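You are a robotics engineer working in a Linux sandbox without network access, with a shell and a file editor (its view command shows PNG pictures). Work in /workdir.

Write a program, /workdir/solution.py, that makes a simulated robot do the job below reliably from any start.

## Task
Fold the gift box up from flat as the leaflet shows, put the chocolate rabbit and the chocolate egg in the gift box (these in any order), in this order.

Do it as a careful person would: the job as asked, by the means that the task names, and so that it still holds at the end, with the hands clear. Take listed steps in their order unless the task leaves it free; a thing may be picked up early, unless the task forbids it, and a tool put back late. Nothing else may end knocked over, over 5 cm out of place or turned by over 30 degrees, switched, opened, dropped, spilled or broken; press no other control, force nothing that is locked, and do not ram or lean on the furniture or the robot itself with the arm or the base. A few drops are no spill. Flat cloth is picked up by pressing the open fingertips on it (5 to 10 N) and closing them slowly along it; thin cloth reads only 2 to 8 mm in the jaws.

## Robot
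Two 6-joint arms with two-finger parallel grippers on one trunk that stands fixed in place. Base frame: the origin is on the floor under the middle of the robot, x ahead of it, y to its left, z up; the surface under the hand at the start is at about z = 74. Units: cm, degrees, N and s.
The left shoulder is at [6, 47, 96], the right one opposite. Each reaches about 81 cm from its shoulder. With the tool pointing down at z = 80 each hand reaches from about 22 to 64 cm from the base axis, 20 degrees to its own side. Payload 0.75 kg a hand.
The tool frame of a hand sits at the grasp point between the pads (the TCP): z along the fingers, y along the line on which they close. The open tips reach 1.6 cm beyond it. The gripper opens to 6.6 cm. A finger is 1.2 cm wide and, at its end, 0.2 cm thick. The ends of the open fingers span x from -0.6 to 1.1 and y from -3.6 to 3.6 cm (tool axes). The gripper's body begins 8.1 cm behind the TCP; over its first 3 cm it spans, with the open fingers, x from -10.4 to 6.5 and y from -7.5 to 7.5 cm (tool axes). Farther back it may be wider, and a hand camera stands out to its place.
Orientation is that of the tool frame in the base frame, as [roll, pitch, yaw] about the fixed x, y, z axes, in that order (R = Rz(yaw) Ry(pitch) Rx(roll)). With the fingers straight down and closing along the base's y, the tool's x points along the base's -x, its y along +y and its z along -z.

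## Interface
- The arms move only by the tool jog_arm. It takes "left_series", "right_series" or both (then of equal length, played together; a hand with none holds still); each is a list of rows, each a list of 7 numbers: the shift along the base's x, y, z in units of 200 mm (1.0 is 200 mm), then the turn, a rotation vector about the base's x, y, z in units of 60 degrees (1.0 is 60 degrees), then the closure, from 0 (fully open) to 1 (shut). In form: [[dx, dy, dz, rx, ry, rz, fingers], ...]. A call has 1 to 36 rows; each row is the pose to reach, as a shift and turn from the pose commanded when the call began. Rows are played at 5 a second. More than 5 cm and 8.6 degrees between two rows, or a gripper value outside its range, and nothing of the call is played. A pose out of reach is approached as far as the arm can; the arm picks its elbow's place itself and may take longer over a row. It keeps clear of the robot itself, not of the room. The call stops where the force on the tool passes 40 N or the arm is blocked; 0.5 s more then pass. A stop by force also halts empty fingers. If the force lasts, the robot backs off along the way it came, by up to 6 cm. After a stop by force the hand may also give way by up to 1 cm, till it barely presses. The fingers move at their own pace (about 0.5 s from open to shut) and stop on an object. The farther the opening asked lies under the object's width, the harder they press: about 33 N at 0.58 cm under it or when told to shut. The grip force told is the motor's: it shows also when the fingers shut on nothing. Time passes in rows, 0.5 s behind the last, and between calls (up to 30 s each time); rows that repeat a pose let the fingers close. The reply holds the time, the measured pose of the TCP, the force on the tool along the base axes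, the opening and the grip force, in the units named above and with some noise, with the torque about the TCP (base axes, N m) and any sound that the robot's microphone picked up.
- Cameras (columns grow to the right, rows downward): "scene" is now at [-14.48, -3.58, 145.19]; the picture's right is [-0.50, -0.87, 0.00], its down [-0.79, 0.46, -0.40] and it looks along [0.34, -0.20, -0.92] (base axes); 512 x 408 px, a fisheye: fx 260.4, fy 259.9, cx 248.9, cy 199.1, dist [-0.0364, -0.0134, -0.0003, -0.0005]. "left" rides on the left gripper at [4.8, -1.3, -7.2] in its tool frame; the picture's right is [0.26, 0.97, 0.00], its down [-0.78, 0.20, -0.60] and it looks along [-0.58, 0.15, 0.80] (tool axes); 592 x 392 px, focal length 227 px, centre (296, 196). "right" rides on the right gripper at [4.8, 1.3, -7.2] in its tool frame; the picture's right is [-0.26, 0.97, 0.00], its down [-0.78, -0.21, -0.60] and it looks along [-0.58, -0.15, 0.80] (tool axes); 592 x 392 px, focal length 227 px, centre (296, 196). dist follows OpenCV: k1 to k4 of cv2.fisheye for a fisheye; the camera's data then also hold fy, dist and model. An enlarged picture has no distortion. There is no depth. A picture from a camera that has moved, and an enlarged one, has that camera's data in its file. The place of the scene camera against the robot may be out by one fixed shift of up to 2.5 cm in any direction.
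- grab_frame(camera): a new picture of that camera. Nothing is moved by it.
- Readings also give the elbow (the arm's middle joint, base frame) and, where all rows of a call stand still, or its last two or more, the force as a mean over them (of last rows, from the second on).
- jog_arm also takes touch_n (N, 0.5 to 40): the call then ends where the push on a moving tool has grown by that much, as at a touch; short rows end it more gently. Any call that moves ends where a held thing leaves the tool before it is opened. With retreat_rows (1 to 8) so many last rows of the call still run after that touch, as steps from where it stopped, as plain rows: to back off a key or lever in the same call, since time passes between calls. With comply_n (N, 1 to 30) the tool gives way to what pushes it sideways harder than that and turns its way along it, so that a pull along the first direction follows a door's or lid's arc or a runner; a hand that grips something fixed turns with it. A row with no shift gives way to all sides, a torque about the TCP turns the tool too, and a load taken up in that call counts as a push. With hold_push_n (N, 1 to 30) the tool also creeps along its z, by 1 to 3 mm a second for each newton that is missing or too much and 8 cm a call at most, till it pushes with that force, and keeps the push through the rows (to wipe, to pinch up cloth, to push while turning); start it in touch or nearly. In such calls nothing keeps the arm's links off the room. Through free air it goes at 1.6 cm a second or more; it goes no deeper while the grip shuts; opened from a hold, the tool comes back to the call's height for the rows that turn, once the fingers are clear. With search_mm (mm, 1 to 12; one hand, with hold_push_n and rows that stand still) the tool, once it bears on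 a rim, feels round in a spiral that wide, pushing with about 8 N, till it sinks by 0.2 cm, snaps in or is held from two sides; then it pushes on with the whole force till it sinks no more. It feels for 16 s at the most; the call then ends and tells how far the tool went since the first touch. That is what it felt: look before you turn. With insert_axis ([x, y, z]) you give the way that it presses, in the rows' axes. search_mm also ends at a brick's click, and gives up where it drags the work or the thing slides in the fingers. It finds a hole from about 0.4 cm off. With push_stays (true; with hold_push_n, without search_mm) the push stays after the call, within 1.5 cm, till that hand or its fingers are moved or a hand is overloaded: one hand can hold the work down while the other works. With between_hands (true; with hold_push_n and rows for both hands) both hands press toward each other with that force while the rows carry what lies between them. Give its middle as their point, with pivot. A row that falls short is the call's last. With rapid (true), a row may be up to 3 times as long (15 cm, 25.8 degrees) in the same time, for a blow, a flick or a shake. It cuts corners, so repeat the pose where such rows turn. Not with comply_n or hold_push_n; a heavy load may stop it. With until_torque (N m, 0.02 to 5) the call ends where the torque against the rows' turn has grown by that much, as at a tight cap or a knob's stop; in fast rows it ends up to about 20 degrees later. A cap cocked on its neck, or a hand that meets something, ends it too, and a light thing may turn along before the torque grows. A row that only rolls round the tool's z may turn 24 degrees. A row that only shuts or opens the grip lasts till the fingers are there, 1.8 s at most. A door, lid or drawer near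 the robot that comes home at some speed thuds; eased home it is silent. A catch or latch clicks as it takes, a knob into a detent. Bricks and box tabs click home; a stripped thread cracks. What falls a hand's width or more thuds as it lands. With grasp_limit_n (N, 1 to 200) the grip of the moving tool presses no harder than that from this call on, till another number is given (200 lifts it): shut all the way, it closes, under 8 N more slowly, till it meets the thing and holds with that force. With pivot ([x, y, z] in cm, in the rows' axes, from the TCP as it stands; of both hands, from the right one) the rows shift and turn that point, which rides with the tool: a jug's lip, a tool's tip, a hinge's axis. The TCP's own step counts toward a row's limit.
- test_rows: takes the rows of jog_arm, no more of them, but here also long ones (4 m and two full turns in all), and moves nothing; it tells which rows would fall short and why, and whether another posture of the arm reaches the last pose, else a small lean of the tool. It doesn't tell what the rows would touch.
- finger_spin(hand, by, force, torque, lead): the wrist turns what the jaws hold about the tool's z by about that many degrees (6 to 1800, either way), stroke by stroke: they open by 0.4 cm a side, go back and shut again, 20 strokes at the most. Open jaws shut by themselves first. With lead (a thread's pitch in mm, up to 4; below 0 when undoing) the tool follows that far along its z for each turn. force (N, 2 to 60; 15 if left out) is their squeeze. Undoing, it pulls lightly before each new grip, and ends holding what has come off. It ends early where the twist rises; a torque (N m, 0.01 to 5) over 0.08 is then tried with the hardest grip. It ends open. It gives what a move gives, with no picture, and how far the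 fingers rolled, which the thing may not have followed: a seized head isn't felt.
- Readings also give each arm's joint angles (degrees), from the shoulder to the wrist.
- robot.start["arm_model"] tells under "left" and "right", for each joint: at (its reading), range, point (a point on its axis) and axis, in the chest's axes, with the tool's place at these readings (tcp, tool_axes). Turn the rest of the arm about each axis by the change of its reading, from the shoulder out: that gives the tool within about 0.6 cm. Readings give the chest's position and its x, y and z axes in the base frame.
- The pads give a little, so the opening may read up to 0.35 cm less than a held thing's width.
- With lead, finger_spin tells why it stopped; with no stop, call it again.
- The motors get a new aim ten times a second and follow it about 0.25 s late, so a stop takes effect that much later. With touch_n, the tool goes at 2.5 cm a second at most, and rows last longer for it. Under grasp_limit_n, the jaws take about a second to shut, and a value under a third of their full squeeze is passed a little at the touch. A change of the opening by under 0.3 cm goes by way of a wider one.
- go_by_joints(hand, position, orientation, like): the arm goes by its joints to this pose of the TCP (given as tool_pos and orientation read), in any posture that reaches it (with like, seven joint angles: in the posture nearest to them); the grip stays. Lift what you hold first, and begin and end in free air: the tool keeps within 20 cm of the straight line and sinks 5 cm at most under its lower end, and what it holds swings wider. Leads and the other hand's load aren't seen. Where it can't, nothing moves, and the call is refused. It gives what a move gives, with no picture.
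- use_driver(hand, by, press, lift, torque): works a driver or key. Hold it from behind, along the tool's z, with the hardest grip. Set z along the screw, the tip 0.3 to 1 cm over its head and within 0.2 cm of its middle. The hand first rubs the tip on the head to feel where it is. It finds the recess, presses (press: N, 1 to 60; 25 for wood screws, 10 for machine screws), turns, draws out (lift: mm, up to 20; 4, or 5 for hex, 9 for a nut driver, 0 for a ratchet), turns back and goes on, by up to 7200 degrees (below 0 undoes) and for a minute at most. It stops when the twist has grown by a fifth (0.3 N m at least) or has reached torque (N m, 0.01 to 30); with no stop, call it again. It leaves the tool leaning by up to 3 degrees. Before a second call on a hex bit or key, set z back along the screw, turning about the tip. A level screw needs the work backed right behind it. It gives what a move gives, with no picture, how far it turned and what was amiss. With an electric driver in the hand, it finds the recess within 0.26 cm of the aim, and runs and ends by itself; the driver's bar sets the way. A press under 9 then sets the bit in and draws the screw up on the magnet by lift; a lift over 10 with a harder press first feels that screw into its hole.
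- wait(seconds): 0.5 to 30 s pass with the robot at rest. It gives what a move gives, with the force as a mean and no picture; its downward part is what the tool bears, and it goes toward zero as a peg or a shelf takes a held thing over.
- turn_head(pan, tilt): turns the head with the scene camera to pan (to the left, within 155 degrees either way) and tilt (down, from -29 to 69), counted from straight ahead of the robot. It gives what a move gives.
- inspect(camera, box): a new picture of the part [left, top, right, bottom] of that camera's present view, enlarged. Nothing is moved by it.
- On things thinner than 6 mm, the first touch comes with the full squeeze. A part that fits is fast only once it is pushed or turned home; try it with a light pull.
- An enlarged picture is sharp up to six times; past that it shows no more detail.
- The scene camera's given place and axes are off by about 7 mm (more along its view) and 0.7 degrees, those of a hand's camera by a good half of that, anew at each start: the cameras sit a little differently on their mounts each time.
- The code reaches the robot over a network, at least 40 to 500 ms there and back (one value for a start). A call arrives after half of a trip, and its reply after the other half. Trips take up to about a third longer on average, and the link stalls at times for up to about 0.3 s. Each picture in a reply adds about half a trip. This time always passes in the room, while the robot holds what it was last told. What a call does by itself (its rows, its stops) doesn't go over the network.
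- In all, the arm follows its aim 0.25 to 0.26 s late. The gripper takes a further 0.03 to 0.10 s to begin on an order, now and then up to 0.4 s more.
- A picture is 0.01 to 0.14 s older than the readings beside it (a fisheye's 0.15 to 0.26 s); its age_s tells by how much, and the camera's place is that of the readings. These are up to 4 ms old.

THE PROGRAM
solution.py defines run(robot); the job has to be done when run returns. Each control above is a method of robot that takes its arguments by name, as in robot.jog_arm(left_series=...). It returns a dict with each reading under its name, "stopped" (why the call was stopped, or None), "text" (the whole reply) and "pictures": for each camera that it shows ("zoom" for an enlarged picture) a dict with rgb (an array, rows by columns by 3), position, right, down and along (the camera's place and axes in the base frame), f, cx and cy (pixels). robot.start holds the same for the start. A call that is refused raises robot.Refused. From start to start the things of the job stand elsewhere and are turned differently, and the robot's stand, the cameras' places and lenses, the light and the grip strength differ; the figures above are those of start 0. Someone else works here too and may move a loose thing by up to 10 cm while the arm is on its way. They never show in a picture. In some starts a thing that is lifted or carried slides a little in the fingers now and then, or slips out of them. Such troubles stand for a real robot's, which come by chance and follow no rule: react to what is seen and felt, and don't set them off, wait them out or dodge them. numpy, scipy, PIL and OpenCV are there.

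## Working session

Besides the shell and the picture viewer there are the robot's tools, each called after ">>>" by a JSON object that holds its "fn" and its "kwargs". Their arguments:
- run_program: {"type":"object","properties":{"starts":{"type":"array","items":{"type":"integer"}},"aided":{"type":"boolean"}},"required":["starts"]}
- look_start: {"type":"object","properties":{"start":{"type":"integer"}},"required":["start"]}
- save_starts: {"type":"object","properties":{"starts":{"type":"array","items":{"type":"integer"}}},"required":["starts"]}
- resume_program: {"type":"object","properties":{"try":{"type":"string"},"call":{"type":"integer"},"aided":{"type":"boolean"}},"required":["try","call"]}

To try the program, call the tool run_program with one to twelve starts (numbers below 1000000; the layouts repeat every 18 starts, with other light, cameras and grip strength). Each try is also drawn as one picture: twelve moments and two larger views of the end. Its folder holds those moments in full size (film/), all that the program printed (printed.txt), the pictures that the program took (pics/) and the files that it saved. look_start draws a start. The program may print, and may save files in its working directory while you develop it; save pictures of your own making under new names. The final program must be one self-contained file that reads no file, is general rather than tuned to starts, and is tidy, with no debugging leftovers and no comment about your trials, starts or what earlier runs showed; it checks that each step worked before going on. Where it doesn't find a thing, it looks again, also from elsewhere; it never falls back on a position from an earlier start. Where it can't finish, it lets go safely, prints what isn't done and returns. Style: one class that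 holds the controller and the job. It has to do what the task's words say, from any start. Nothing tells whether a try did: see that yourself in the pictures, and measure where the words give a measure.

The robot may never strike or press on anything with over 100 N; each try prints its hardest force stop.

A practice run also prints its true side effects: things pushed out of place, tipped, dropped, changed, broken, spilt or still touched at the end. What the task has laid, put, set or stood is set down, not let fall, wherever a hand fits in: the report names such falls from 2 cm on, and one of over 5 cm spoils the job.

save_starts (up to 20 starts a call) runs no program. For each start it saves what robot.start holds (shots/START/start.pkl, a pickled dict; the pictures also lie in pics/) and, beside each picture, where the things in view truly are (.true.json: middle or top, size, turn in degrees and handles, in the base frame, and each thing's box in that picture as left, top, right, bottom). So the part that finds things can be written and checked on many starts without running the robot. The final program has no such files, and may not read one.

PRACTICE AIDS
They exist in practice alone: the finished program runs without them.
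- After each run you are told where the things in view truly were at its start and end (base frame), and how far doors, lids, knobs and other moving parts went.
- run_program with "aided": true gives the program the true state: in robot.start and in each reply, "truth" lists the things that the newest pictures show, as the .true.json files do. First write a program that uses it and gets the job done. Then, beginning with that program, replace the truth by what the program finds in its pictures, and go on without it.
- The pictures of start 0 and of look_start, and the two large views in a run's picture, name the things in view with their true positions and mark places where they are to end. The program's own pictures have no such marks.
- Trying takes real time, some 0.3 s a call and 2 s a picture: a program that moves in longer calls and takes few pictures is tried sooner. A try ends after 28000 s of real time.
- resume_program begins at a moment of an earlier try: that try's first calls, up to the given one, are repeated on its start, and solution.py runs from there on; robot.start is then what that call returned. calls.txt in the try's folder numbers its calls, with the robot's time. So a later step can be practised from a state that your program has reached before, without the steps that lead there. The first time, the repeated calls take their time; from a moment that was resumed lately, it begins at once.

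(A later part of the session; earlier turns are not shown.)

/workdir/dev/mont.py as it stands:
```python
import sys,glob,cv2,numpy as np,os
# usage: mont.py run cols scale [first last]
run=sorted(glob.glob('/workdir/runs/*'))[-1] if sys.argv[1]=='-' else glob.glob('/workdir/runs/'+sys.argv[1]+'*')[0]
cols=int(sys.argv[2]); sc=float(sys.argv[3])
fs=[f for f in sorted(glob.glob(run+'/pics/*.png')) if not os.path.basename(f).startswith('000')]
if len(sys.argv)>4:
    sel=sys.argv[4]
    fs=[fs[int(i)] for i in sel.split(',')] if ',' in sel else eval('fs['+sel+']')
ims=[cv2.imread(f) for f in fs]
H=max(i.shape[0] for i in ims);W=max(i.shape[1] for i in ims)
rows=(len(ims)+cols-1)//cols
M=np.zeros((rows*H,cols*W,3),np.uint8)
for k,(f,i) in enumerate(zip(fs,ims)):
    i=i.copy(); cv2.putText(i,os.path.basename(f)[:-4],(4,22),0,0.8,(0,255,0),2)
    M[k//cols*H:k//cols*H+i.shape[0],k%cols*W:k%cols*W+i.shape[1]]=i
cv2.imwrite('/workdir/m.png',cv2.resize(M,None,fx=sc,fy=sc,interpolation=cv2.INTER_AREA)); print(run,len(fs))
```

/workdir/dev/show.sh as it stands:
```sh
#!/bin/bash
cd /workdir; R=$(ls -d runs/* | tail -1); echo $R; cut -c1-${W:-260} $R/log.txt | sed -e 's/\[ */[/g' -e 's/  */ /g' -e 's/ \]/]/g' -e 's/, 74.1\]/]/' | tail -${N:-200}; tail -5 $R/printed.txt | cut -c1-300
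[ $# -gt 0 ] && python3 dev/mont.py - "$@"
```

```bash
cd /workdir; dev/show.sh 3 0.9 2>&1 | grep -v '\^\^'
```

```text
runs/029_start0
#7 l [12.3 1.5 1.7] e[0.1 0. 0.2] F[-15. 12. 5.] w6.6 box[35.1, 4.8, 74.2]-91.0,0
#8 r [-7.7 0.3 1.3] e[-0.1 -0.2 -0.2] F[-4. -10. 5.] w0.0 
#9 r [-7.5 0.5 0.5] e[0.1 0. 0.2] F[-8. -17. 6.] w0.0 box[35.2, 4.9]-91.0,0
#10 r [-7.5 0.7 0.4] e[0.1 0.2 0.1] F[10. 22. 20.] w0.0 box[35.2, 4.9, 74.2]-91.0,0
#11 r [-7.5 0.7 0.4] e[0.1 0.2 0.1] F[6. 15. 12.] w0.0 
#12 l [12.3 1.4 0.3] e[0.1 -0.1 0.3] F[-9. 9. 6.] w6.6 
#13 l [10.8 1.7 0.1] e[0. 0.2 -0.1] F[25. -14. -7.] w6.6 box[35.0, 4.9, 74.2]-91.0,0
#14 l [10.7 1.8 0.2] e[-0.1 0.3 -0.2] F[24. -9. -9.] w6.6 r [-7.7 0.5 0.4] e[-0.1 0. 0.1] F[-2. 6. 15.] w0.0 box[34.9, 4.9, 74.2]-90.0,0
#15 l [10.4 1.8 2.8] e[-0.2 0.3 -0.2] F[25. -10. -8.] w6.6 box[34.8, 4.9, 75.1]-90.0,9 BW=2 FW=8
#16 l [9.6 1.8 6.1] e[-0.1 0.3 -0.3] F[25. -11. -5.] w6.6 box[34.5, 4.9, 76.2]-90.0,19 BW=5 FW=19
#17 l [7.3 1.7 10.3] e[-0.3 0.2 -0.] F[25. -12. 1.] w6.6 box[33.7, 4.9, 77.7]-90.0,35 BW=5 FW=34 LOW=2 ROW=2
#20 l [9.4 1.4 5.9] e[-0.4 -0.1 -0.2] F[-14. 12. 4.] w6.6 box[34.7, 4.9, 75.3]-90.0,11 FW=11 LOW=2 ROW=2
#21 l [12.2 1.5 4.1] e[0. -0. 0.1] F[-19. 12. 4.] w6.6 r [-7.8 0.5 0.4] e[-0.2 0. 0.1] F[-2. 1. 9.] w0.0 FW=11 LOW=2 ROW=2
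#22 r [-7.8 0.5 0.5] e[-0.2 0. 0.2] F[-5. -9. -2.] w0.0 FW=11 LOW=2 ROW=2
#23 r [-7.4 0.6 4.7] e[0.2 0.1 0.4] F[-0. 1. -8.] w0.0 box[34.9, 4.8]-90.0,0 FW=11
#24 l [12.1 3.3 7.9] e[-0.1 -0.2 -0.1] F[17. -14. -6.] w6.6 FW=11
 hand gap -2.0
#25 l [-7.2 3.4 8.3] e[5. 1.9 6.8] F[11. -12. -6.] w6.6 FW=11 left hand out of reach, approached as far as the arm can: row 6 (row 6: the arm would meet the other arm; short by 0.4 cm and 0.0 degrees)
 hand gap -1.9
#26 r [7.5 0.1 1.4] e[-0.1 -0.4 -0.1] F[-20. -22. 4.] w0.0 FW=11
#27 r [7.9 0.5 0.7] e[0.3 -0. 0.4] F[-20. -24. 4.] w0.0 FW=11
#28 r [7.9 0.4 0.5] e[0.3 -0.1 0.2] F[21. 25. 22.] w0.0 box[34.9, 4.8, 74.2]-90.0,0 FW=11
#29 r [7.8 0.4 0.5] e[0.2 -0.1 0.2] F[7. 6. 15.] w0.0 box[34.8, 4.8, 74.2]-90.0,0 FW=11
#30 l [-7.1 3.1 8.3] e[5.1 1.6 8.3] F[4. -4. 5.] w6.6 FW=11
#31 l [-5.2 3.3 16.3] e[5.6 1.8 8.1] F[-1. -0. -11.] w6.6 FW=11
#32 l [-4.5 3.2 16.7] e[6.3 1.7 8.4] F[1. -1. -9.] w6.6 r [7.8 0.4 0.5] e[0.2 -0.1 0.2] F[4. 1. 15.] w0.0 FW=11
#33 l [-4.1 3.3 19.5] e[6.5 1.8 8.6] F[-0. -1. -10.] w6.6 FW=11
#34 l [-3.2 3.5 22.6] e[6.4 2. 8.2] F[1. -2. -9.] w6.6 FW=11
#35 l [-1.3 3.7 27.3] e[6.2 2.2 9.1] F[-10. 8. -7.] w6.6 box[34.8, 4.7, 74.2]-90.0,0 FW=11
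#37 l [-4.4 3.6 21.8] e[5.3 2.1 7.7] F[6. -5. 5.] w6.6 FW=11
#38 l [-7.4 3.8 12.2] e[4.8 2.3 8.2] F[2. -2. 8.] w6.6 r [7.8 0.4 0.5] e[0.2 -0.1 0.2] F[-4. -5. 9.] w0.0 FW=11
#39 r [7.8 0.5 0.6] e[0.2 0. 0.3] F[7. 8. -1.] w0.0 box[34.8, 4.9]-90.0,0 FW=11
#40 r [7.8 0.5 4.5] e[0.2 -0. 0.2] F[-1. -3. -8.] w0.0 box[34.8, 4.8]-90.0,0 FW=11
#41 l [-7.3 5.4 15.9] e[4.9 1.9 7.9] F[2. -4. -9.] w6.6 FW=11
 hand gap -1.1
#42 l [17.2 6.2 9.8] e[5.2 1.7 8.3] F[5. -2. 6.] w6.6 FW=11
 hand gap 0.4
#43 r [-0.3 -0. 1.7] e[0.4 -0. 0.2] F[4. 3. 5.] w0.0 FW=11
#44 r [-0.7 0. 0.5] e[0. 0. 0.2] F[-7. -12. 6.] w0.0 box[34.8, 4.9]-90.0,0 FW=11
#45 r [-0.7 0.1 0.4] e[0. 0.1 0.1] F[5. 10. 22.] w0.0 FW=11
#46 r [-0.7 0.1 0.5] e[0. 0.1 0.2] F[-4. -1. 17.] w0.0 FW=11
#47 l [15.7 6.3 7.9] e[4.9 1.8 7.6] F[25. -11. -5.] w6.6 FW=11
#48 l [14.5 5.9 8.] e[4. 1.4 7.3] F[22. -11. -6.] w6.6 r [-0.7 0.1 0.5] e[0. 0.1 0.2] F[-8. -8. 14.] w0.0 FW=11
#49 l [11.9 5.9 10.4] e[4.2 1.4 7.3] F[22. -12. -4.] w6.6 box[34.8, 4.8]-90.0,0 FW=11
#50 l [7.7 6.5 8.8] e[3.8 2. 6.5] F[15. -8. -5.] w6.6 FW=11
#52 l [13.9 6.3 11.3] e[4.9 1.8 7.8] F[-16. 8. 1.] w6.6 r [-0.7 0.1 0.5] e[0. 0.1 0.2] F[3. 6. 11.] w0.0 FW=11
#53 l [13.9 8.4 15.2] e[4.9 1.9 7.2] F[4. -3. -8.] w6.6 FW=11
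#54 r [-0.7 0.1 0.5] e[0. 0.1 0.2] F[-0. 1. -0.] w0.0 FW=11
#55 r [-0.6 0.2 4.6] e[0.1 0.2 0.3] F[0. 1. -8.] w0.0 box[34.7, 4.8]-90.0,0 FW=11
#56 l [-7. 6.4 9.7] e[5. 1.9 8.2] F[0. 1. 7.] w6.6 FW=11
#57 r [0.5 -0.4 1.3] e[-0.2 -0.4 -0.2] F[-13. -18. 5.] w0.0 FW=11
#58 r [0.8 -0.1 0.5] e[0.1 -0.1 0.2] F[-13. -17. 5.] w0.0 box[34.8, 4.9]-90.0,0 FW=11
#59 r [0.8 -0.1 0.5] e[0.1 -0.1 0.2] F[-2. -3. 23.] w0.0 box[34.8, 5.0]-90.0,0 FW=11
#60 r [0.8 -0.1 0.5] e[0.1 -0.1 0.2] F[-7. -11. 17.] w0.0 box[34.8, 4.9]-90.0,0 FW=11
#61 l [-6.1 6.8 8.2] e[4.7 2.3 7.9] F[-10. 8. 2.] w6.6 FW=11
#62 l [-4.8 6.4 9.2] e[5.8 1.9 8.4] F[-2. -0. -10.] w6.6 r [0.8 -0.1 0.5] e[0.1 -0.1 0.2] F[0. -3. 16.] w0.0 FW=11
#63 l [-2.1 6.2 12.] e[5.6 1.7 9.] F[-10. 9. -0.] w6.6 FW=11
#64 l [1.2 6.8 10.1] e[5.1 2.3 7.8] F[-12. 10. 1.] w6.6 FW=11
#66 l [-4.2 6.4 11.7] e[4.8 1.9 8.2] F[12. -10. -5.] w6.6 r [0.7 -0.1 0.5] e[0. -0.1 0.2] F[-3. -5. 9.] w0.0 FW=11
#67 l [-4. 8.3 16.] e[5. 1.8 8.] F[7. -8. -6.] w6.6 FW=11
#68 r [0.9 0.1 0.6] e[0.2 0.1 0.3] F[6. 8. -2.] w0.0 box[34.8, 5.0]-90.0,0 FW=11
#69 r [0.7 0.2 4.3] e[-0. 0.2 0.] F[-2. -3. -9.] w0.0 FW=11
/workdir/runs/029_start0 6
```

```bash
cd /workdir; ls; cat dev/lib.py
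```

```text
dev
m.png
m0.png
m1.png
pics
runs
shots
solution.py
start0
import numpy as np, cv2, pickle
from scipy.spatial.transform import Rotation as Rot
np.set_printoptions(precision=1, suppress=True, linewidth=160)
A=lambda *a: np.array(a,float)
def unit(v): v=np.asarray(v,float); return v/np.linalg.norm(v)
def rot(axis,deg): return Rot.from_rotvec(unit(axis)*np.radians(deg)).as_matrix()
def rv(R): return np.degrees(Rot.from_matrix(R).as_rotvec())
def frame(z,y):
    z=unit(z); y=np.asarray(y,float); y=unit(y-z*(y@z)); return np.column_stack([np.cross(y,z),y,z])
DOWN=np.diag([-1.,1,-1])
class Base:
    def __init__(s,robot):
        s.robot=robot; s.r=robot.start; s.log=open('log.txt','w')
        s.cmd={h:s.pose(h) for h in('left','right')}
        s.g={h:float(np.clip(1-s.r[h+'_grip_width']/6.6,0,1)) for h in s.cmd}
        s.B=(A(0,0,0),np.eye(3)); s.n=0; s.states={}; s.off={h:A(0,0,1.6) for h in s.cmd}
    def say(s,*a): print(*a,file=s.log); s.log.flush()
    def pose(s,h):
        return np.array(s.r[h+'_tool_pos']),Rot.from_euler('xyz',s.r[h+'_orientation'],degrees=True).as_matrix()
    def tip(s,h):
        p,R=s.pose(h); return p+R@s.off[h]
    def call(s,name,**k):
        r=getattr(s.robot,name)(**k); s.r={**s.r,**r}; s.n+=1
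        return r
    def snap(s):
        s.states[s.n]=pickle.dumps((s.cmd,s.g,s.off,s.B)); pickle.dump(s.states,open('states.pkl','wb'))
    def restore(s,run,n):
        s.cmd,s.g,s.off,s.B=pickle.loads(pickle.load(open(f'/workdir/runs/{run}/states.pkl','rb'))[n]); s.n=n
    def rows(s,h,poses):
        p0,R0=s.cmd[h]
        return [[*map(float,(p-p0)/20),*map(float,rv(R@R0.T)/60),float(g)] for p,R,g in poses]
    def play(s,paths,**opt):
        n=max(map(len,paths.values()))
        paths={h:list(P)+[P[-1]]*(n-len(P)) for h,P in paths.items()}
        for i in range(0,n,36):
            part={h:P[i:i+36] for h,P in paths.items()}
            s.call('jog_arm',**{h+'_series':s.rows(h,P) for h,P in part.items()},**opt)
            for h,P in part.items():
                s.cmd[h]=P[-1][:2]; s.g[h]=P[-1][2]
            if s.r['stopped']:
                s.say('STOP',s.r['stopped'])
                for h in part: s.cmd[h]=s.pose(h)
                s.snap(); return False
            s.snap()
        return True
    def path(s,h,way,step=3.0,turn=7.5):
        """way: list of (tip, R or None, g or None) -> rows of TCP poses"""
        p,R=s.cmd[h]; t=p+R@s.off[h]; g=s.g[h]; out=[]
        for w in way:
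            t1=t if w[0] is None else np.asarray(w[0],float); R1=R if len(w)<2 or w[1] is None else w[1]; g=g if len(w)<3 or w[2] is None else w[2]
            d=rv(R1@R.T); n=max(1,int(np.ceil(max(np.linalg.norm(t1-t)/step,np.linalg.norm(d)/turn))))
            for k in range(1,n+1):
                Rk=Rot.from_rotvec(np.radians(d)*k/n).as_matrix()@R
                out.append((t+(t1-t)*k/n-Rk@s.off[h],Rk,g))
            t,R=t1,R1
        return out
    def go(s,step=3.0,turn=7.5,opt={},**ways):
        ok=s.play({h:s.path(h,w,step,turn) for h,w in ways.items()},**opt)
        s.report(*ways); return ok
    def ctip(s,h): p,R=s.cmd[h]; return p+R@s.off[h]
    def report(s,*hands):
        t=f"#{s.n}"
        for h in hands:
            t+=f" {h[0]} {s.loc(s.tip(h))} e{(s.tip(h)-s.ctip(h))@s.B[1]} F{np.round(np.array(s.r[h+'_wrist_force'])@s.B[1])} w{s.r[h+'_grip_width']:.1f}"
        s.say(t,s.angles(),*[l for l in s.r['text'].split('\n') if 'sound' in l.lower() or 'heard' in l.lower() or 'short' in l.lower()])
    def truth(s,name):
        for t in s.r.get('truth',[]):
            if t['name']==name: return t
    def angles(s):
        o=''
        for t in sorted(s.r.get('truth',[]),key=lambda t:t['name']):
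            if 'now' in t and abs(t['now'])>1.5: o+=' '+''.join(w[0] for w in t['name'].split()[2:]).upper()+f"={t['now']:.0f}"
            if t['name']=='gift box':
                b=f" box{t['centre']}{t['yaw']},{t['tilt']}"
                if b!=getattr(s,'lastb',''): o+=b
                s.lastb=b
        return o
    def boxframe(s):
        c=np.array(s.truth('gift box')['centre']); 
        a,b=s.truth('gift box left inner wall'),s.truth('gift box right inner wall')
        yaw=np.radians(s.truth('gift box')['yaw']); U=A(np.cos(yaw),np.sin(yaw),0)
        if U[1]<0: U=-U
        c[2]=74.0
        V=A(U[1],-U[0],0); s.B=(c,np.column_stack([V,U,A(0,0,1)]))
    # box frame: x = toward back wall, y = toward left end, z = height over table
    def P(s,x,y,z): return s.B[0]+s.B[1]@A(x,y,z)
    def loc(s,p): return (p-s.B[0])@s.B[1]
    def O(s,lean_x=0,lean_y=0,spin=0):
        '''hand body leans toward +x by lean_x, toward +y by lean_y; spin 0: jaws close along y'''
        return s.B[1]@rot([0,1,0],lean_x)@rot([1,0,0],-lean_y)@rot([0,0,1],spin)@DOWN
    def project(s,cam,P):
        d=np.asarray(P)-cam['position']; x,y,z=d@cam['right'],d@cam['down'],d@cam['along']
        if cam.get('model')=='fisheye':
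            r=np.hypot(x,y); th=np.arctan2(r,z); k=cam['dist']; td=th*(1+k[0]*th**2+k[1]*th**4+k[2]*th**6+k[3]*th**8)
            return A(cam['cx']+cam['f']*td*x/r,cam['cy']+cam['fy']*td*y/r)
        return A(cam['cx']+cam['f']*x/z,cam['cy']+cam['f']*y/z)
    def grab(s,c):
        pic=s.call('grab_frame',camera=c)['pictures'][c]; s.snap()
        if c=='scene': s.scene=pic
        return pic
    def zoom(s,P,half=42):
        cam=getattr(s,'scene',None) or s.robot.start['pictures'].get('scene') or s.grab('scene')
        u,v=s.project(cam,P)
        pic=s.call('inspect',camera='scene',box=[int(u-half),int(v-half),int(u+half),int(v+half)])['pictures']['zoom']; s.snap()
        return pic
class Arm:
    def __init__(s,m,chest):
        k=[0,1,3,4,5,6]
        s.q0=np.array(m['at'])[k]; s.pt=np.array(m['point'])[k]+chest; s.ax=np.array([unit(a) for a in np.array(m['axis'])[k]])
        s.tcp=np.array(m['tcp'])+chest; u,_,vt=np.linalg.svd(np.array(m['tool_axes']).T); s.R0=u@vt; s.range=np.array(m['range'])[k]
    def fk(s,q):
        R=np.eye(3); t=np.zeros(3); ax=[]; pt=[]
        for a,p,d in zip(s.ax,s.pt,q-s.q0):
            ax.append(R@a); pt.append(R@p+t); Rj=rot(a,d); t=R@(p-Rj@p)+t; R=R@Rj
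        tcp=R@s.tcp+t; ax=np.array(ax)
        return tcp,R@s.R0,np.vstack([np.cross(ax,tcp-np.array(pt)).T*np.pi/180,ax.T])
    def ik(s,p,R,q):
        q=np.array(q,float)
        for _ in range(40):
            p1,R1,J=s.fk(q); e=np.r_[p-p1,rv(R@R1.T)]
            if np.abs(e).max()<1e-3: break
            d=np.linalg.solve(J.T@J+1e-5*np.eye(6),J.T@e); q+=d*min(1,20/np.abs(d).max())
        return q,np.abs(e).max()
    def sag(s,q):
        p,R,J=s.fk(q); lever=np.cross(J[3:].T,0.014*R[:,0]-0.155*R[:,2])[:,2]
        return (J[2]*0.573+lever)*A(0,3.24,0.72,8.0,3.7,0)
BAND=A(0.2,1.2,0.46,0.15,0.15,0.15)
KP=A(3.0,3.5,5.2,1.0,1.3,0.7)
K6=[0,1,3,4,5,6]
def hand_boxes(g):
    w=3.3*(1-g); B=[(-2.6,2.6,-7.6,7.6,-11.5,-7.0),(-10.6,-2.6,-2.3,2.3,-13,-8),(2.6,6.5,-2.6,2.6,-8.8,-5.8),(-2.8,2.8,-3,3,-22,-11)]
    for z0,z1,a,t in((-7,-3,1.7,2.8),(-3,-0.7,1.3,1.9),(-0.7,1.6,0.9,1.0)): B+=[(-a,a,w,w+t,z0,z1),(-a,a,-w-t,-w,z0,z1)]
    return np.array(B).reshape(-1,3,2)
def hand_points(p,R,g):
    out=[]
    for b in hand_boxes(g):
        ax=[np.linspace(lo,hi,int((hi-lo)/1.6)+2) for lo,hi in b]; out.append(np.stack(np.meshgrid(*ax),-1).reshape(-1,3))
    return np.vstack(out)@R.T+p
def hand_gap(a,b):
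    if np.linalg.norm(a[0]-b[0])>40: return 20.
    best=99
    for u,v in((a,b),(b,a)):
        X=((hand_points(*u)-v[0])@v[1])[:,None,:]; B=hand_boxes(v[2])
        d=np.maximum(B[:,:,0]-X,X-B[:,:,1]); best=min(best,(np.linalg.norm(np.maximum(d,0),axis=2)+np.minimum(d.max(2),0)).min())
    return best
class Ctl(Base):
    def __init__(s,robot,resume=None):
        Base.__init__(s,robot); s.X={}
        if resume:
            s.restore(*resume); return
        s.arm={h:Arm(s.r['arm_model'][h],np.array(s.r['chest position'])) for h in s.cmd}
        s.resync()
    def resync(s):
        s.X.pop('Fleft',0); s.X.pop('Fright',0)
        s.des={h:s.pose(h) for h in s.cmd}; s.qd={h:s.qm(h) for h in s.cmd}; s.st={h:A(0,0.35,0,0,0,0) for h in s.cmd}; s.bias={h:np.zeros(6) for h in s.cmd}
        s.cmd={h:s.arm[h].fk(s.qd[h]+s.arm[h].sag(s.qd[h])+BAND*s.st[h])[:2] for h in s.cmd}
    KEEP='cmd g off B arm des qd st bias X'.split()
    def snap(s):
        d={k:getattr(s,k) for k in s.KEEP if k!='arm'}; d['arm']={h:a.__dict__ for h,a in s.arm.items()}; d['scene']={k:v for k,v in getattr(s,'scene',{}).items() if k!='rgb'}
        s.states[s.n]=pickle.dumps(d); pickle.dump(s.states,open('states.pkl','wb'))
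    def restore(s,run,n):
        import glob
        s.states={k:v for k,v in pickle.load(open(glob.glob(f'/workdir/runs/{run}*')[0]+'/states.pkl','rb')).items() if k<=n}
        s.__dict__.update(pickle.loads(s.states[max(s.states)])); s.n=n
        for h,d in list(s.arm.items()): s.arm[h]=Arm.__new__(Arm); s.arm[h].__dict__=d
    def qm(s,h): return s.arm[h].ik(*s.pose(h),np.array(s.r[h+'_joint angles'])[K6])[0]
    def ctip(s,h): p,R=s.des[h]; return p+R@s.off[h]
    def plan(s,h,way,step,turn):
        keep=s.cmd[h]; s.cmd[h]=s.des[h]; out=s.path(h,way,step,turn); s.cmd[h]=keep; return out
    def comp(s,h,poses,F=None,load=False):
        arm=s.arm[h]; out=[]
        for i,(p,R,g) in enumerate(poses):
            q,e=arm.ik(p,R,s.qd[h])
            if e>0.05 or q[2]<3: s.say('UNREACHABLE',h,s.loc(p),q,e); raise SystemError('reach')
            s.st[h]=np.clip(s.st[h]+(q-s.qd[h])/0.08,-1,1); s.qd[h]=q; s.des[h]=(p,R)
            J=arm.fk(q)[2]; Jt=J[:3]*0.573+np.cross(J[3:].T,R@s.off[h]/100).T
            d=Jt.T@s.X.get('F'+h,np.zeros(3))/KP if F is None else Jt.T@F[i]/KP
            if load: s.st[h]=np.clip(d/0.2,-1,1)
            out.append((*arm.fk(q+arm.sag(q)+BAND*s.st[h]+s.bias[h]+d)[:2],g))
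        return out
    def go(s,step=2.5,turn=5.5,dwell=0,free=(),opt={},F={},load=(),**ways):
        paths={}; q0=dict(s.qd); PP={h:[(*s.des[h],s.g[h])] for h in s.des}
        for h,w in ways.items():
            P=s.plan(h,w,step,turn); PP[h]=P; P=P+P[-1:]*dwell
            F0=s.X.get('F'+h,np.zeros(3)); F1=s.B[1]@A(*F[h]) if h in F else F0; s.X['F'+h]=F1
            paths[h]=s.comp(h,P,[F0+(F1-F0)*(i+1)/len(P) for i in range(len(P))],h in load)
        n=max(map(len,PP.values())); gap=min(hand_gap(*[PP[h][min(i,len(PP[h])-1)] for h in('left','right')]) for i in range(n))
        if gap<0.8: s.say('   hand gap %.1f'%gap)
        ok=s.play(paths,**opt)
        if not ok: s.resync()
        for h in ways:
            if free is True or h in free:
                moved=(np.abs(s.st[h])>0.99)&((s.qd[h]-q0[h])*s.st[h]>0.4)
                s.bias[h]=s.bias[h]+0.25*moved*np.clip(s.qd[h]-s.qm(h),-1,1)
        s.snap(); s.report(*ways)
        with open('data.pkl','ab') as f: pickle.dump((s.n,dict(s.cmd),dict(s.qd),dict(s.st),dict(s.bias),dict(s.off),{k:v for k,v in s.r.items() if k.startswith(('left','right'))}),f)
        return ok
    def air(s,**ways): return s.go(dwell=2,free=True,**ways)
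    def here(s,h):
        s.des[h]=s.pose(h); s.qd[h]=s.qm(h)
    def push(s,h,F,rows=3):
        s.go(**{h:[(None,)]*rows},F={h:F},load=(h,))
```

```bash
cd /workdir; cat dev/sk.py; cat dev/e7.py; cat dev/show.sh; ls dev; ls tries 2>/dev/null | tail -5
```

```text
HAND={1:'left',-1:'right'}
class Sk(Ctl):
    def drag(s,c,yaw=0):
        s.boxframe(); P=s.P; O=s.O
        for h in s.off: s.off[h]=A(0,0,1.6)
        R={k:rot([1,0,0],-20*k)@DOWN for k in HAND}
        s.air(**{HAND[k]:[(P(0,11.7*k,10),R[k],1),(P(0,11.7*k,1.5),)] for k in HAND})
        s.go(step=.5,**{HAND[k]:[(P(0,11.7*k,0.3),)] for k in HAND})
        s.go(**{h:[(None,)]*3 for h in s.off},F={h:(0,0,-8) for h in s.off},load=('left','right'))
        c0,R0=s.B; a=rv(rot([0,0,1],yaw)@R0.T)[2]; c=A(*c,74); n=int(max(np.linalg.norm(c-c0),abs(a)*0.2)/1.0)+1
        s.go(**{HAND[k]:[(c0+(c-c0)*t+rot([0,0,1],a*t)@R0@A(0,11.7*k,0.3),) for t in np.linspace(0,1,n+1)[1:]] for k in HAND},dwell=2)
        s.go(**{h:[(None,)]*2 for h in s.off},F={h:(0,0,0) for h in s.off})
        s.go(**{h:[(s.ctip(h)+A(0,0,4),)] for h in s.off})
        s.boxframe()
    def go(s,**k):
        if not Ctl.go(s,**k): raise SystemError('stopped')
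    def hold(s,h,x,y,R,F=17,z=7):
        s.off[h]=A(0,0,1.6); P=s.P
        s.air(**{h:[(P(x,y,z),R,1),(P(x,y,1.5),)]})
        s.go(step=.5,**{h:[(P(x,y,0.3),)]}); s.push(h,(0,0,-F),5); s.st[h]=s.st[h]*0; s.go(**{h:[(None,)]})
    def unhold(s,h,z=8):
        s.go(**{h:[(None,)]*2},F={h:(0,0,0)}); s.go(**{h:[(s.ctip(h)+A(0,0,z),)]})
    def slide(s,h,d):
        s.go(**{h:[(None,)]*2},F={h:(0,0,-8)}); s.go(step=1,dwell=2,**{h:[(s.ctip(h)+A(*d,0),)]}); s.unhold(h,3); s.boxframe()
    def crease(s,e,N=10,top=36):
        """pin wall -e, lift by the edge of wall e"""
        P=s.P; O=s.O; Y=1.5
        s.off['left']=A(0.6,3.3*e,1.6); R=O(10*e,25,-90)
        s.air(left=[(P(12.2*e,Y+2,8),R,0),(P(12.2*e,Y,1.5),)])
        s.hold('right',-7.6*e,0.5,O(0,-22,-90),z=4,F=18)
        def arc(th,z0): t=np.radians(th); return P(e*(-6.15+16.95*np.cos(t)),Y,z0+16.95*np.sin(t))
        def F(th): t=np.radians(th-6); return (-N*e*np.cos(t),0,-N*np.sin(t))
        s.go(step=.5,left=[(P(12.2*e,Y,0),)]); z0=s.loc(s.tip('left'))[2]
        s.go(step=.5,left=[(P(10.8*e,Y,z0-0.1),)],F={'left':(-4*e,0,-2)})
        s.go(step=1,left=[(arc(0,z0+d),) for d in (-0.1,-0.05,0,0.05)],right=[(None,)]*3,F={'left':(-N*e,0,-1),'right':(0.3*N*e,0,-17)})
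        s.go(step=1,left=[(arc(t,z0),) for t in (1,2,3.5,5,7,9)],F={'left':F(9)})
        s.go(step=1,left=[(arc(t,z0),) for t in np.arange(11,22,2.5)],F={'left':F(21)})
        s.go(step=1,left=[(arc(t,z0),) for t in np.arange(24,top+1,3)],F={'left':F(top)},dwell=1)
        s.zoom(P(0,0,4),60)
        s.go(step=2,left=[(arc(t,z0),) for t in np.arange(top-4,17,-4)],F={'left':(-3*e,0,0)})
        s.go(step=1,left=[(P(12.2*e,Y,4),)],right=[(None,)],F={'left':(0,0,0),'right':(0,0,-10)})
        s.unhold('right',4); s.go(left=[(P(12.2*e,Y+2,8),)]); s.boxframe()
    def fold(s,e,rest=12):
        P=s.P; O=s.O; Y=4.5
        s.off['left']=A(0.6,3.3*e,1.6); R=O(12*e,28,-90)
        s.air(left=[(P(12*e,Y+2,8),R,0),(P(12*e,Y,1.5),)])
        s.hold('right',-0.7*e,0,O(0,-22,-90),z=4,F=18)
        def face(th,r=3.1):
            t=np.radians(th); c,n=np.cos(t),np.sin(t); return P(e*(6.15+r*c+0.2*n),Y,0.15+r*n-0.2*c)
        s.go(step=0.6,left=[(P(11.8*e,Y,0.3),),(P(10.8*e,Y,0.3),)])
        s.go(step=0.7,left=[(P(e*(6+4.85*np.cos(t)),Y,4.85*np.sin(t)-d),) for t,d in zip(np.radians((15,20)),(0.85,0.9))],right=[(None,)],F={'left':(-6*e,0,1),'right':(2*e,0,-17)})
        s.go(step=0.7,left=[(P(e*(6+4.85*np.cos(t)),Y,4.85*np.sin(t)-d),) for t,d in zip(np.radians((30,40,50,60,70)),(1.0,1.1,1.2,1.4,1.5))],F={'left':(-4*e,0,0)})
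        s.go(step=0.7,left=[(face(t),) for t in range(90,141,10)],F={'left':(-3*e,0,-4)},dwell=3)
        s.zoom(P(0,0,2))
        s.go(step=1,left=[(face(t),) for t in range(130,79,-10)]+[(P(9*e,Y,3.5),)],right=[(None,)],F={'left':(0,0,0),'right':(0,0,-10)})
        s.go(left=[(P(9*e,Y+2,8),)])
        s.unhold('right',4); s.boxframe()
def run(robot):
    s=Sk(robot,('026',6))
    s.boxframe(); s.crease(1); s.crease(-1); s.fold(1); s.fold(-1); s.zoom(s.P(0,0,2))
#!/bin/bash
cd /workdir; R=$(ls -d runs/* | tail -1); echo $R; cut -c1-${W:-260} $R/log.txt | sed -e 's/\[ */[/g' -e 's/  */ /g' -e 's/ \]/]/g' -e 's/, 74.1\]/]/' | tail -${N:-200}; tail -5 $R/printed.txt | cut -c1-300
[ $# -gt 0 ] && python3 dev/mont.py - "$@"
e1.py
e2.py
e3.py
e4.py
e5.py
e6.py
e7.py
e8.py
id.py
id2.py
lib.py
mont.py
show.sh
sk.py
top.py
```

View /workdir/start0/pics/000_scene.png

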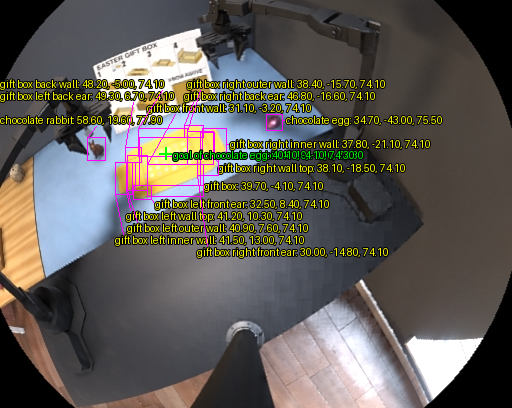

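```bash
cd /workdir; cat dev/e8.py; cat dev/mont.py; ls runs | tail -5; ls runs/029*; dev/show.sh 3 1 | tail -40
```

```text
def run(robot):
    s=Ctl(robot); s.B=(A(0,0,74),np.eye(3)); P=s.P; O=s.O
    s.air(left=[(P(34,12,12),O(0,10,0),0)],right=[(P(34,-25,15),O(0,-10,0),0)])
    def test(name,R,off,y,z,g=0):
        xs=np.arange(32,17,-0.5); poses=[(P(x,y,z)-R@off,R,g) for x in xs]
        t=s.call('test_rows',left_series=s.rows('left',poses))['text']
        import re
        m=re.search(r'row[s]? (\d+)',t); s.say(name,'first short x',xs[int(m.group(1))-1] if m else None)
        return t
    for lx,ly,sp in ((-11,30,-90),(-11,30,90),(-11,15,-90),(-11,0,-90),(-6,30,-90),(-6,10,-90),(0,30,-90),(0,0,-90)):
        t=test((lx,ly,sp),O(lx,ly,sp),A(0.6,3.3*np.sign(sp),1.6),4,0.2)
    s.say(t[:900])
    for y in (4,20,32,42):
      for lx,ly,sp in ((0,20,0),(0,20,90),(0,0,0),(0,0,90)):
        test((y,lx,ly,sp),O(lx,ly,sp),A(0,0,1.6),y,0.3)
import sys,glob,cv2,numpy as np,os
# usage: mont.py run cols scale [first last]
run=sorted(glob.glob('/workdir/runs/*'))[-1] if sys.argv[1]=='-' else glob.glob('/workdir/runs/'+sys.argv[1]+'*')[0]
cols=int(sys.argv[2]); sc=float(sys.argv[3])
fs=[f for f in sorted(glob.glob(run+'/pics/*.png')) if not os.path.basename(f).startswith('000')]
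if len(sys.argv)>4:
    sel=sys.argv[4]
    fs=[fs[int(i)] for i in sel.split(',')] if ',' in sel else eval('fs['+sel+']')
ims=[cv2.imread(f) for f in fs]
H=max(i.shape[0] for i in ims);W=max(i.shape[1] for i in ims)
rows=(len(ims)+cols-1)//cols
M=np.zeros((rows*H,cols*W,3),np.uint8)
for k,(f,i) in enumerate(zip(fs,ims)):
    i=i.copy(); cv2.putText(i,os.path.basename(f)[:-4],(4,22),0,0.8,(0,255,0),2)
    M[k//cols*H:k//cols*H+i.shape[0],k%cols*W:k%cols*W+i.shape[1]]=i
cv2.imwrite('/workdir/m.png',cv2.resize(M,None,fx=sc,fy=sc,interpolation=cv2.INTER_AREA)); print(run,len(fs))
025_start0
026_start0
027_start0
028_start0
029_start0
calls.txt
data.pkl
film
film.png
log.txt
pics
printed.txt
solution.py
states.pkl
#30 l [-7.1 3.1 8.3] e[5.1 1.6 8.3] F[4. -4. 5.] w6.6 FW=11
#31 l [-5.2 3.3 16.3] e[5.6 1.8 8.1] F[-1. -0. -11.] w6.6 FW=11
#32 l [-4.5 3.2 16.7] e[6.3 1.7 8.4] F[1. -1. -9.] w6.6 r [7.8 0.4 0.5] e[0.2 -0.1 0.2] F[4. 1. 15.] w0.0 FW=11
#33 l [-4.1 3.3 19.5] e[6.5 1.8 8.6] F[-0. -1. -10.] w6.6 FW=11
#34 l [-3.2 3.5 22.6] e[6.4 2. 8.2] F[1. -2. -9.] w6.6 FW=11
#35 l [-1.3 3.7 27.3] e[6.2 2.2 9.1] F[-10. 8. -7.] w6.6 box[34.8, 4.7, 74.2]-90.0,0 FW=11
#37 l [-4.4 3.6 21.8] e[5.3 2.1 7.7] F[6. -5. 5.] w6.6 FW=11
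#38 l [-7.4 3.8 12.2] e[4.8 2.3 8.2] F[2. -2. 8.] w6.6 r [7.8 0.4 0.5] e[0.2 -0.1 0.2] F[-4. -5. 9.] w0.0 FW=11
#39 r [7.8 0.5 0.6] e[0.2 0. 0.3] F[7. 8. -1.] w0.0 box[34.8, 4.9]-90.0,0 FW=11
#40 r [7.8 0.5 4.5] e[0.2 -0. 0.2] F[-1. -3. -8.] w0.0 box[34.8, 4.8]-90.0,0 FW=11
#41 l [-7.3 5.4 15.9] e[4.9 1.9 7.9] F[2. -4. -9.] w6.6 FW=11
 hand gap -1.1
#42 l [17.2 6.2 9.8] e[5.2 1.7 8.3] F[5. -2. 6.] w6.6 FW=11
 hand gap 0.4
#43 r [-0.3 -0. 1.7] e[0.4 -0. 0.2] F[4. 3. 5.] w0.0 FW=11
#44 r [-0.7 0. 0.5] e[0. 0. 0.2] F[-7. -12. 6.] w0.0 box[34.8, 4.9]-90.0,0 FW=11
#45 r [-0.7 0.1 0.4] e[0. 0.1 0.1] F[5. 10. 22.] w0.0 FW=11
#46 r [-0.7 0.1 0.5] e[0. 0.1 0.2] F[-4. -1. 17.] w0.0 FW=11
#47 l [15.7 6.3 7.9] e[4.9 1.8 7.6] F[25. -11. -5.] w6.6 FW=11
#48 l [14.5 5.9 8.] e[4. 1.4 7.3] F[22. -11. -6.] w6.6 r [-0.7 0.1 0.5] e[0. 0.1 0.2] F[-8. -8. 14.] w0.0 FW=11
#49 l [11.9 5.9 10.4] e[4.2 1.4 7.3] F[22. -12. -4.] w6.6 box[34.8, 4.8]-90.0,0 FW=11
#50 l [7.7 6.5 8.8] e[3.8 2. 6.5] F[15. -8. -5.] w6.6 FW=11
#52 l [13.9 6.3 11.3] e[4.9 1.8 7.8] F[-16. 8. 1.] w6.6 r [-0.7 0.1 0.5] e[0. 0.1 0.2] F[3. 6. 11.] w0.0 FW=11
#53 l [13.9 8.4 15.2] e[4.9 1.9 7.2] F[4. -3. -8.] w6.6 FW=11
#54 r [-0.7 0.1 0.5] e[0. 0.1 0.2] F[-0. 1. -0.] w0.0 FW=11
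#55 r [-0.6 0.2 4.6] e[0.1 0.2 0.3] F[0. 1. -8.] w0.0 box[34.7, 4.8]-90.0,0 FW=11
#56 l [-7. 6.4 9.7] e[5. 1.9 8.2] F[0. 1. 7.] w6.6 FW=11
#57 r [0.5 -0.4 1.3] e[-0.2 -0.4 -0.2] F[-13. -18. 5.] w0.0 FW=11
#58 r [0.8 -0.1 0.5] e[0.1 -0.1 0.2] F[-13. -17. 5.] w0.0 box[34.8, 4.9]-90.0,0 FW=11
#59 r [0.8 -0.1 0.5] e[0.1 -0.1 0.2] F[-2. -3. 23.] w0.0 box[34.8, 5.0]-90.0,0 FW=11
#60 r [0.8 -0.1 0.5] e[0.1 -0.1 0.2] F[-7. -11. 17.] w0.0 box[34.8, 4.9]-90.0,0 FW=11
#61 l [-6.1 6.8 8.2] e[4.7 2.3 7.9] F[-10. 8. 2.] w6.6 FW=11
#62 l [-4.8 6.4 9.2] e[5.8 1.9 8.4] F[-2. -0. -10.] w6.6 r [0.8 -0.1 0.5] e[0.1 -0.1 0.2] F[0. -3. 16.] w0.0 FW=11
#63 l [-2.1 6.2 12.] e[5.6 1.7 9.] F[-10. 9. -0.] w6.6 FW=11
#64 l [1.2 6.8 10.1] e[5.1 2.3 7.8] F[-12. 10. 1.] w6.6 FW=11
#66 l [-4.2 6.4 11.7] e[4.8 1.9 8.2] F[12. -10. -5.] w6.6 r [0.7 -0.1 0.5] e[0. -0.1 0.2] F[-3. -5. 9.] w0.0 FW=11
#67 l [-4. 8.3 16.] e[5. 1.8 8.] F[7. -8. -6.] w6.6 FW=11
#68 r [0.9 0.1 0.6] e[0.2 0.1 0.3] F[6. 8. -2.] w0.0 box[34.8, 5.0]-90.0,0 FW=11
#69 r [0.7 0.2 4.3] e[-0. 0.2 0.] F[-2. -3. -9.] w0.0 FW=11
/workdir/runs/029_start0 6
```

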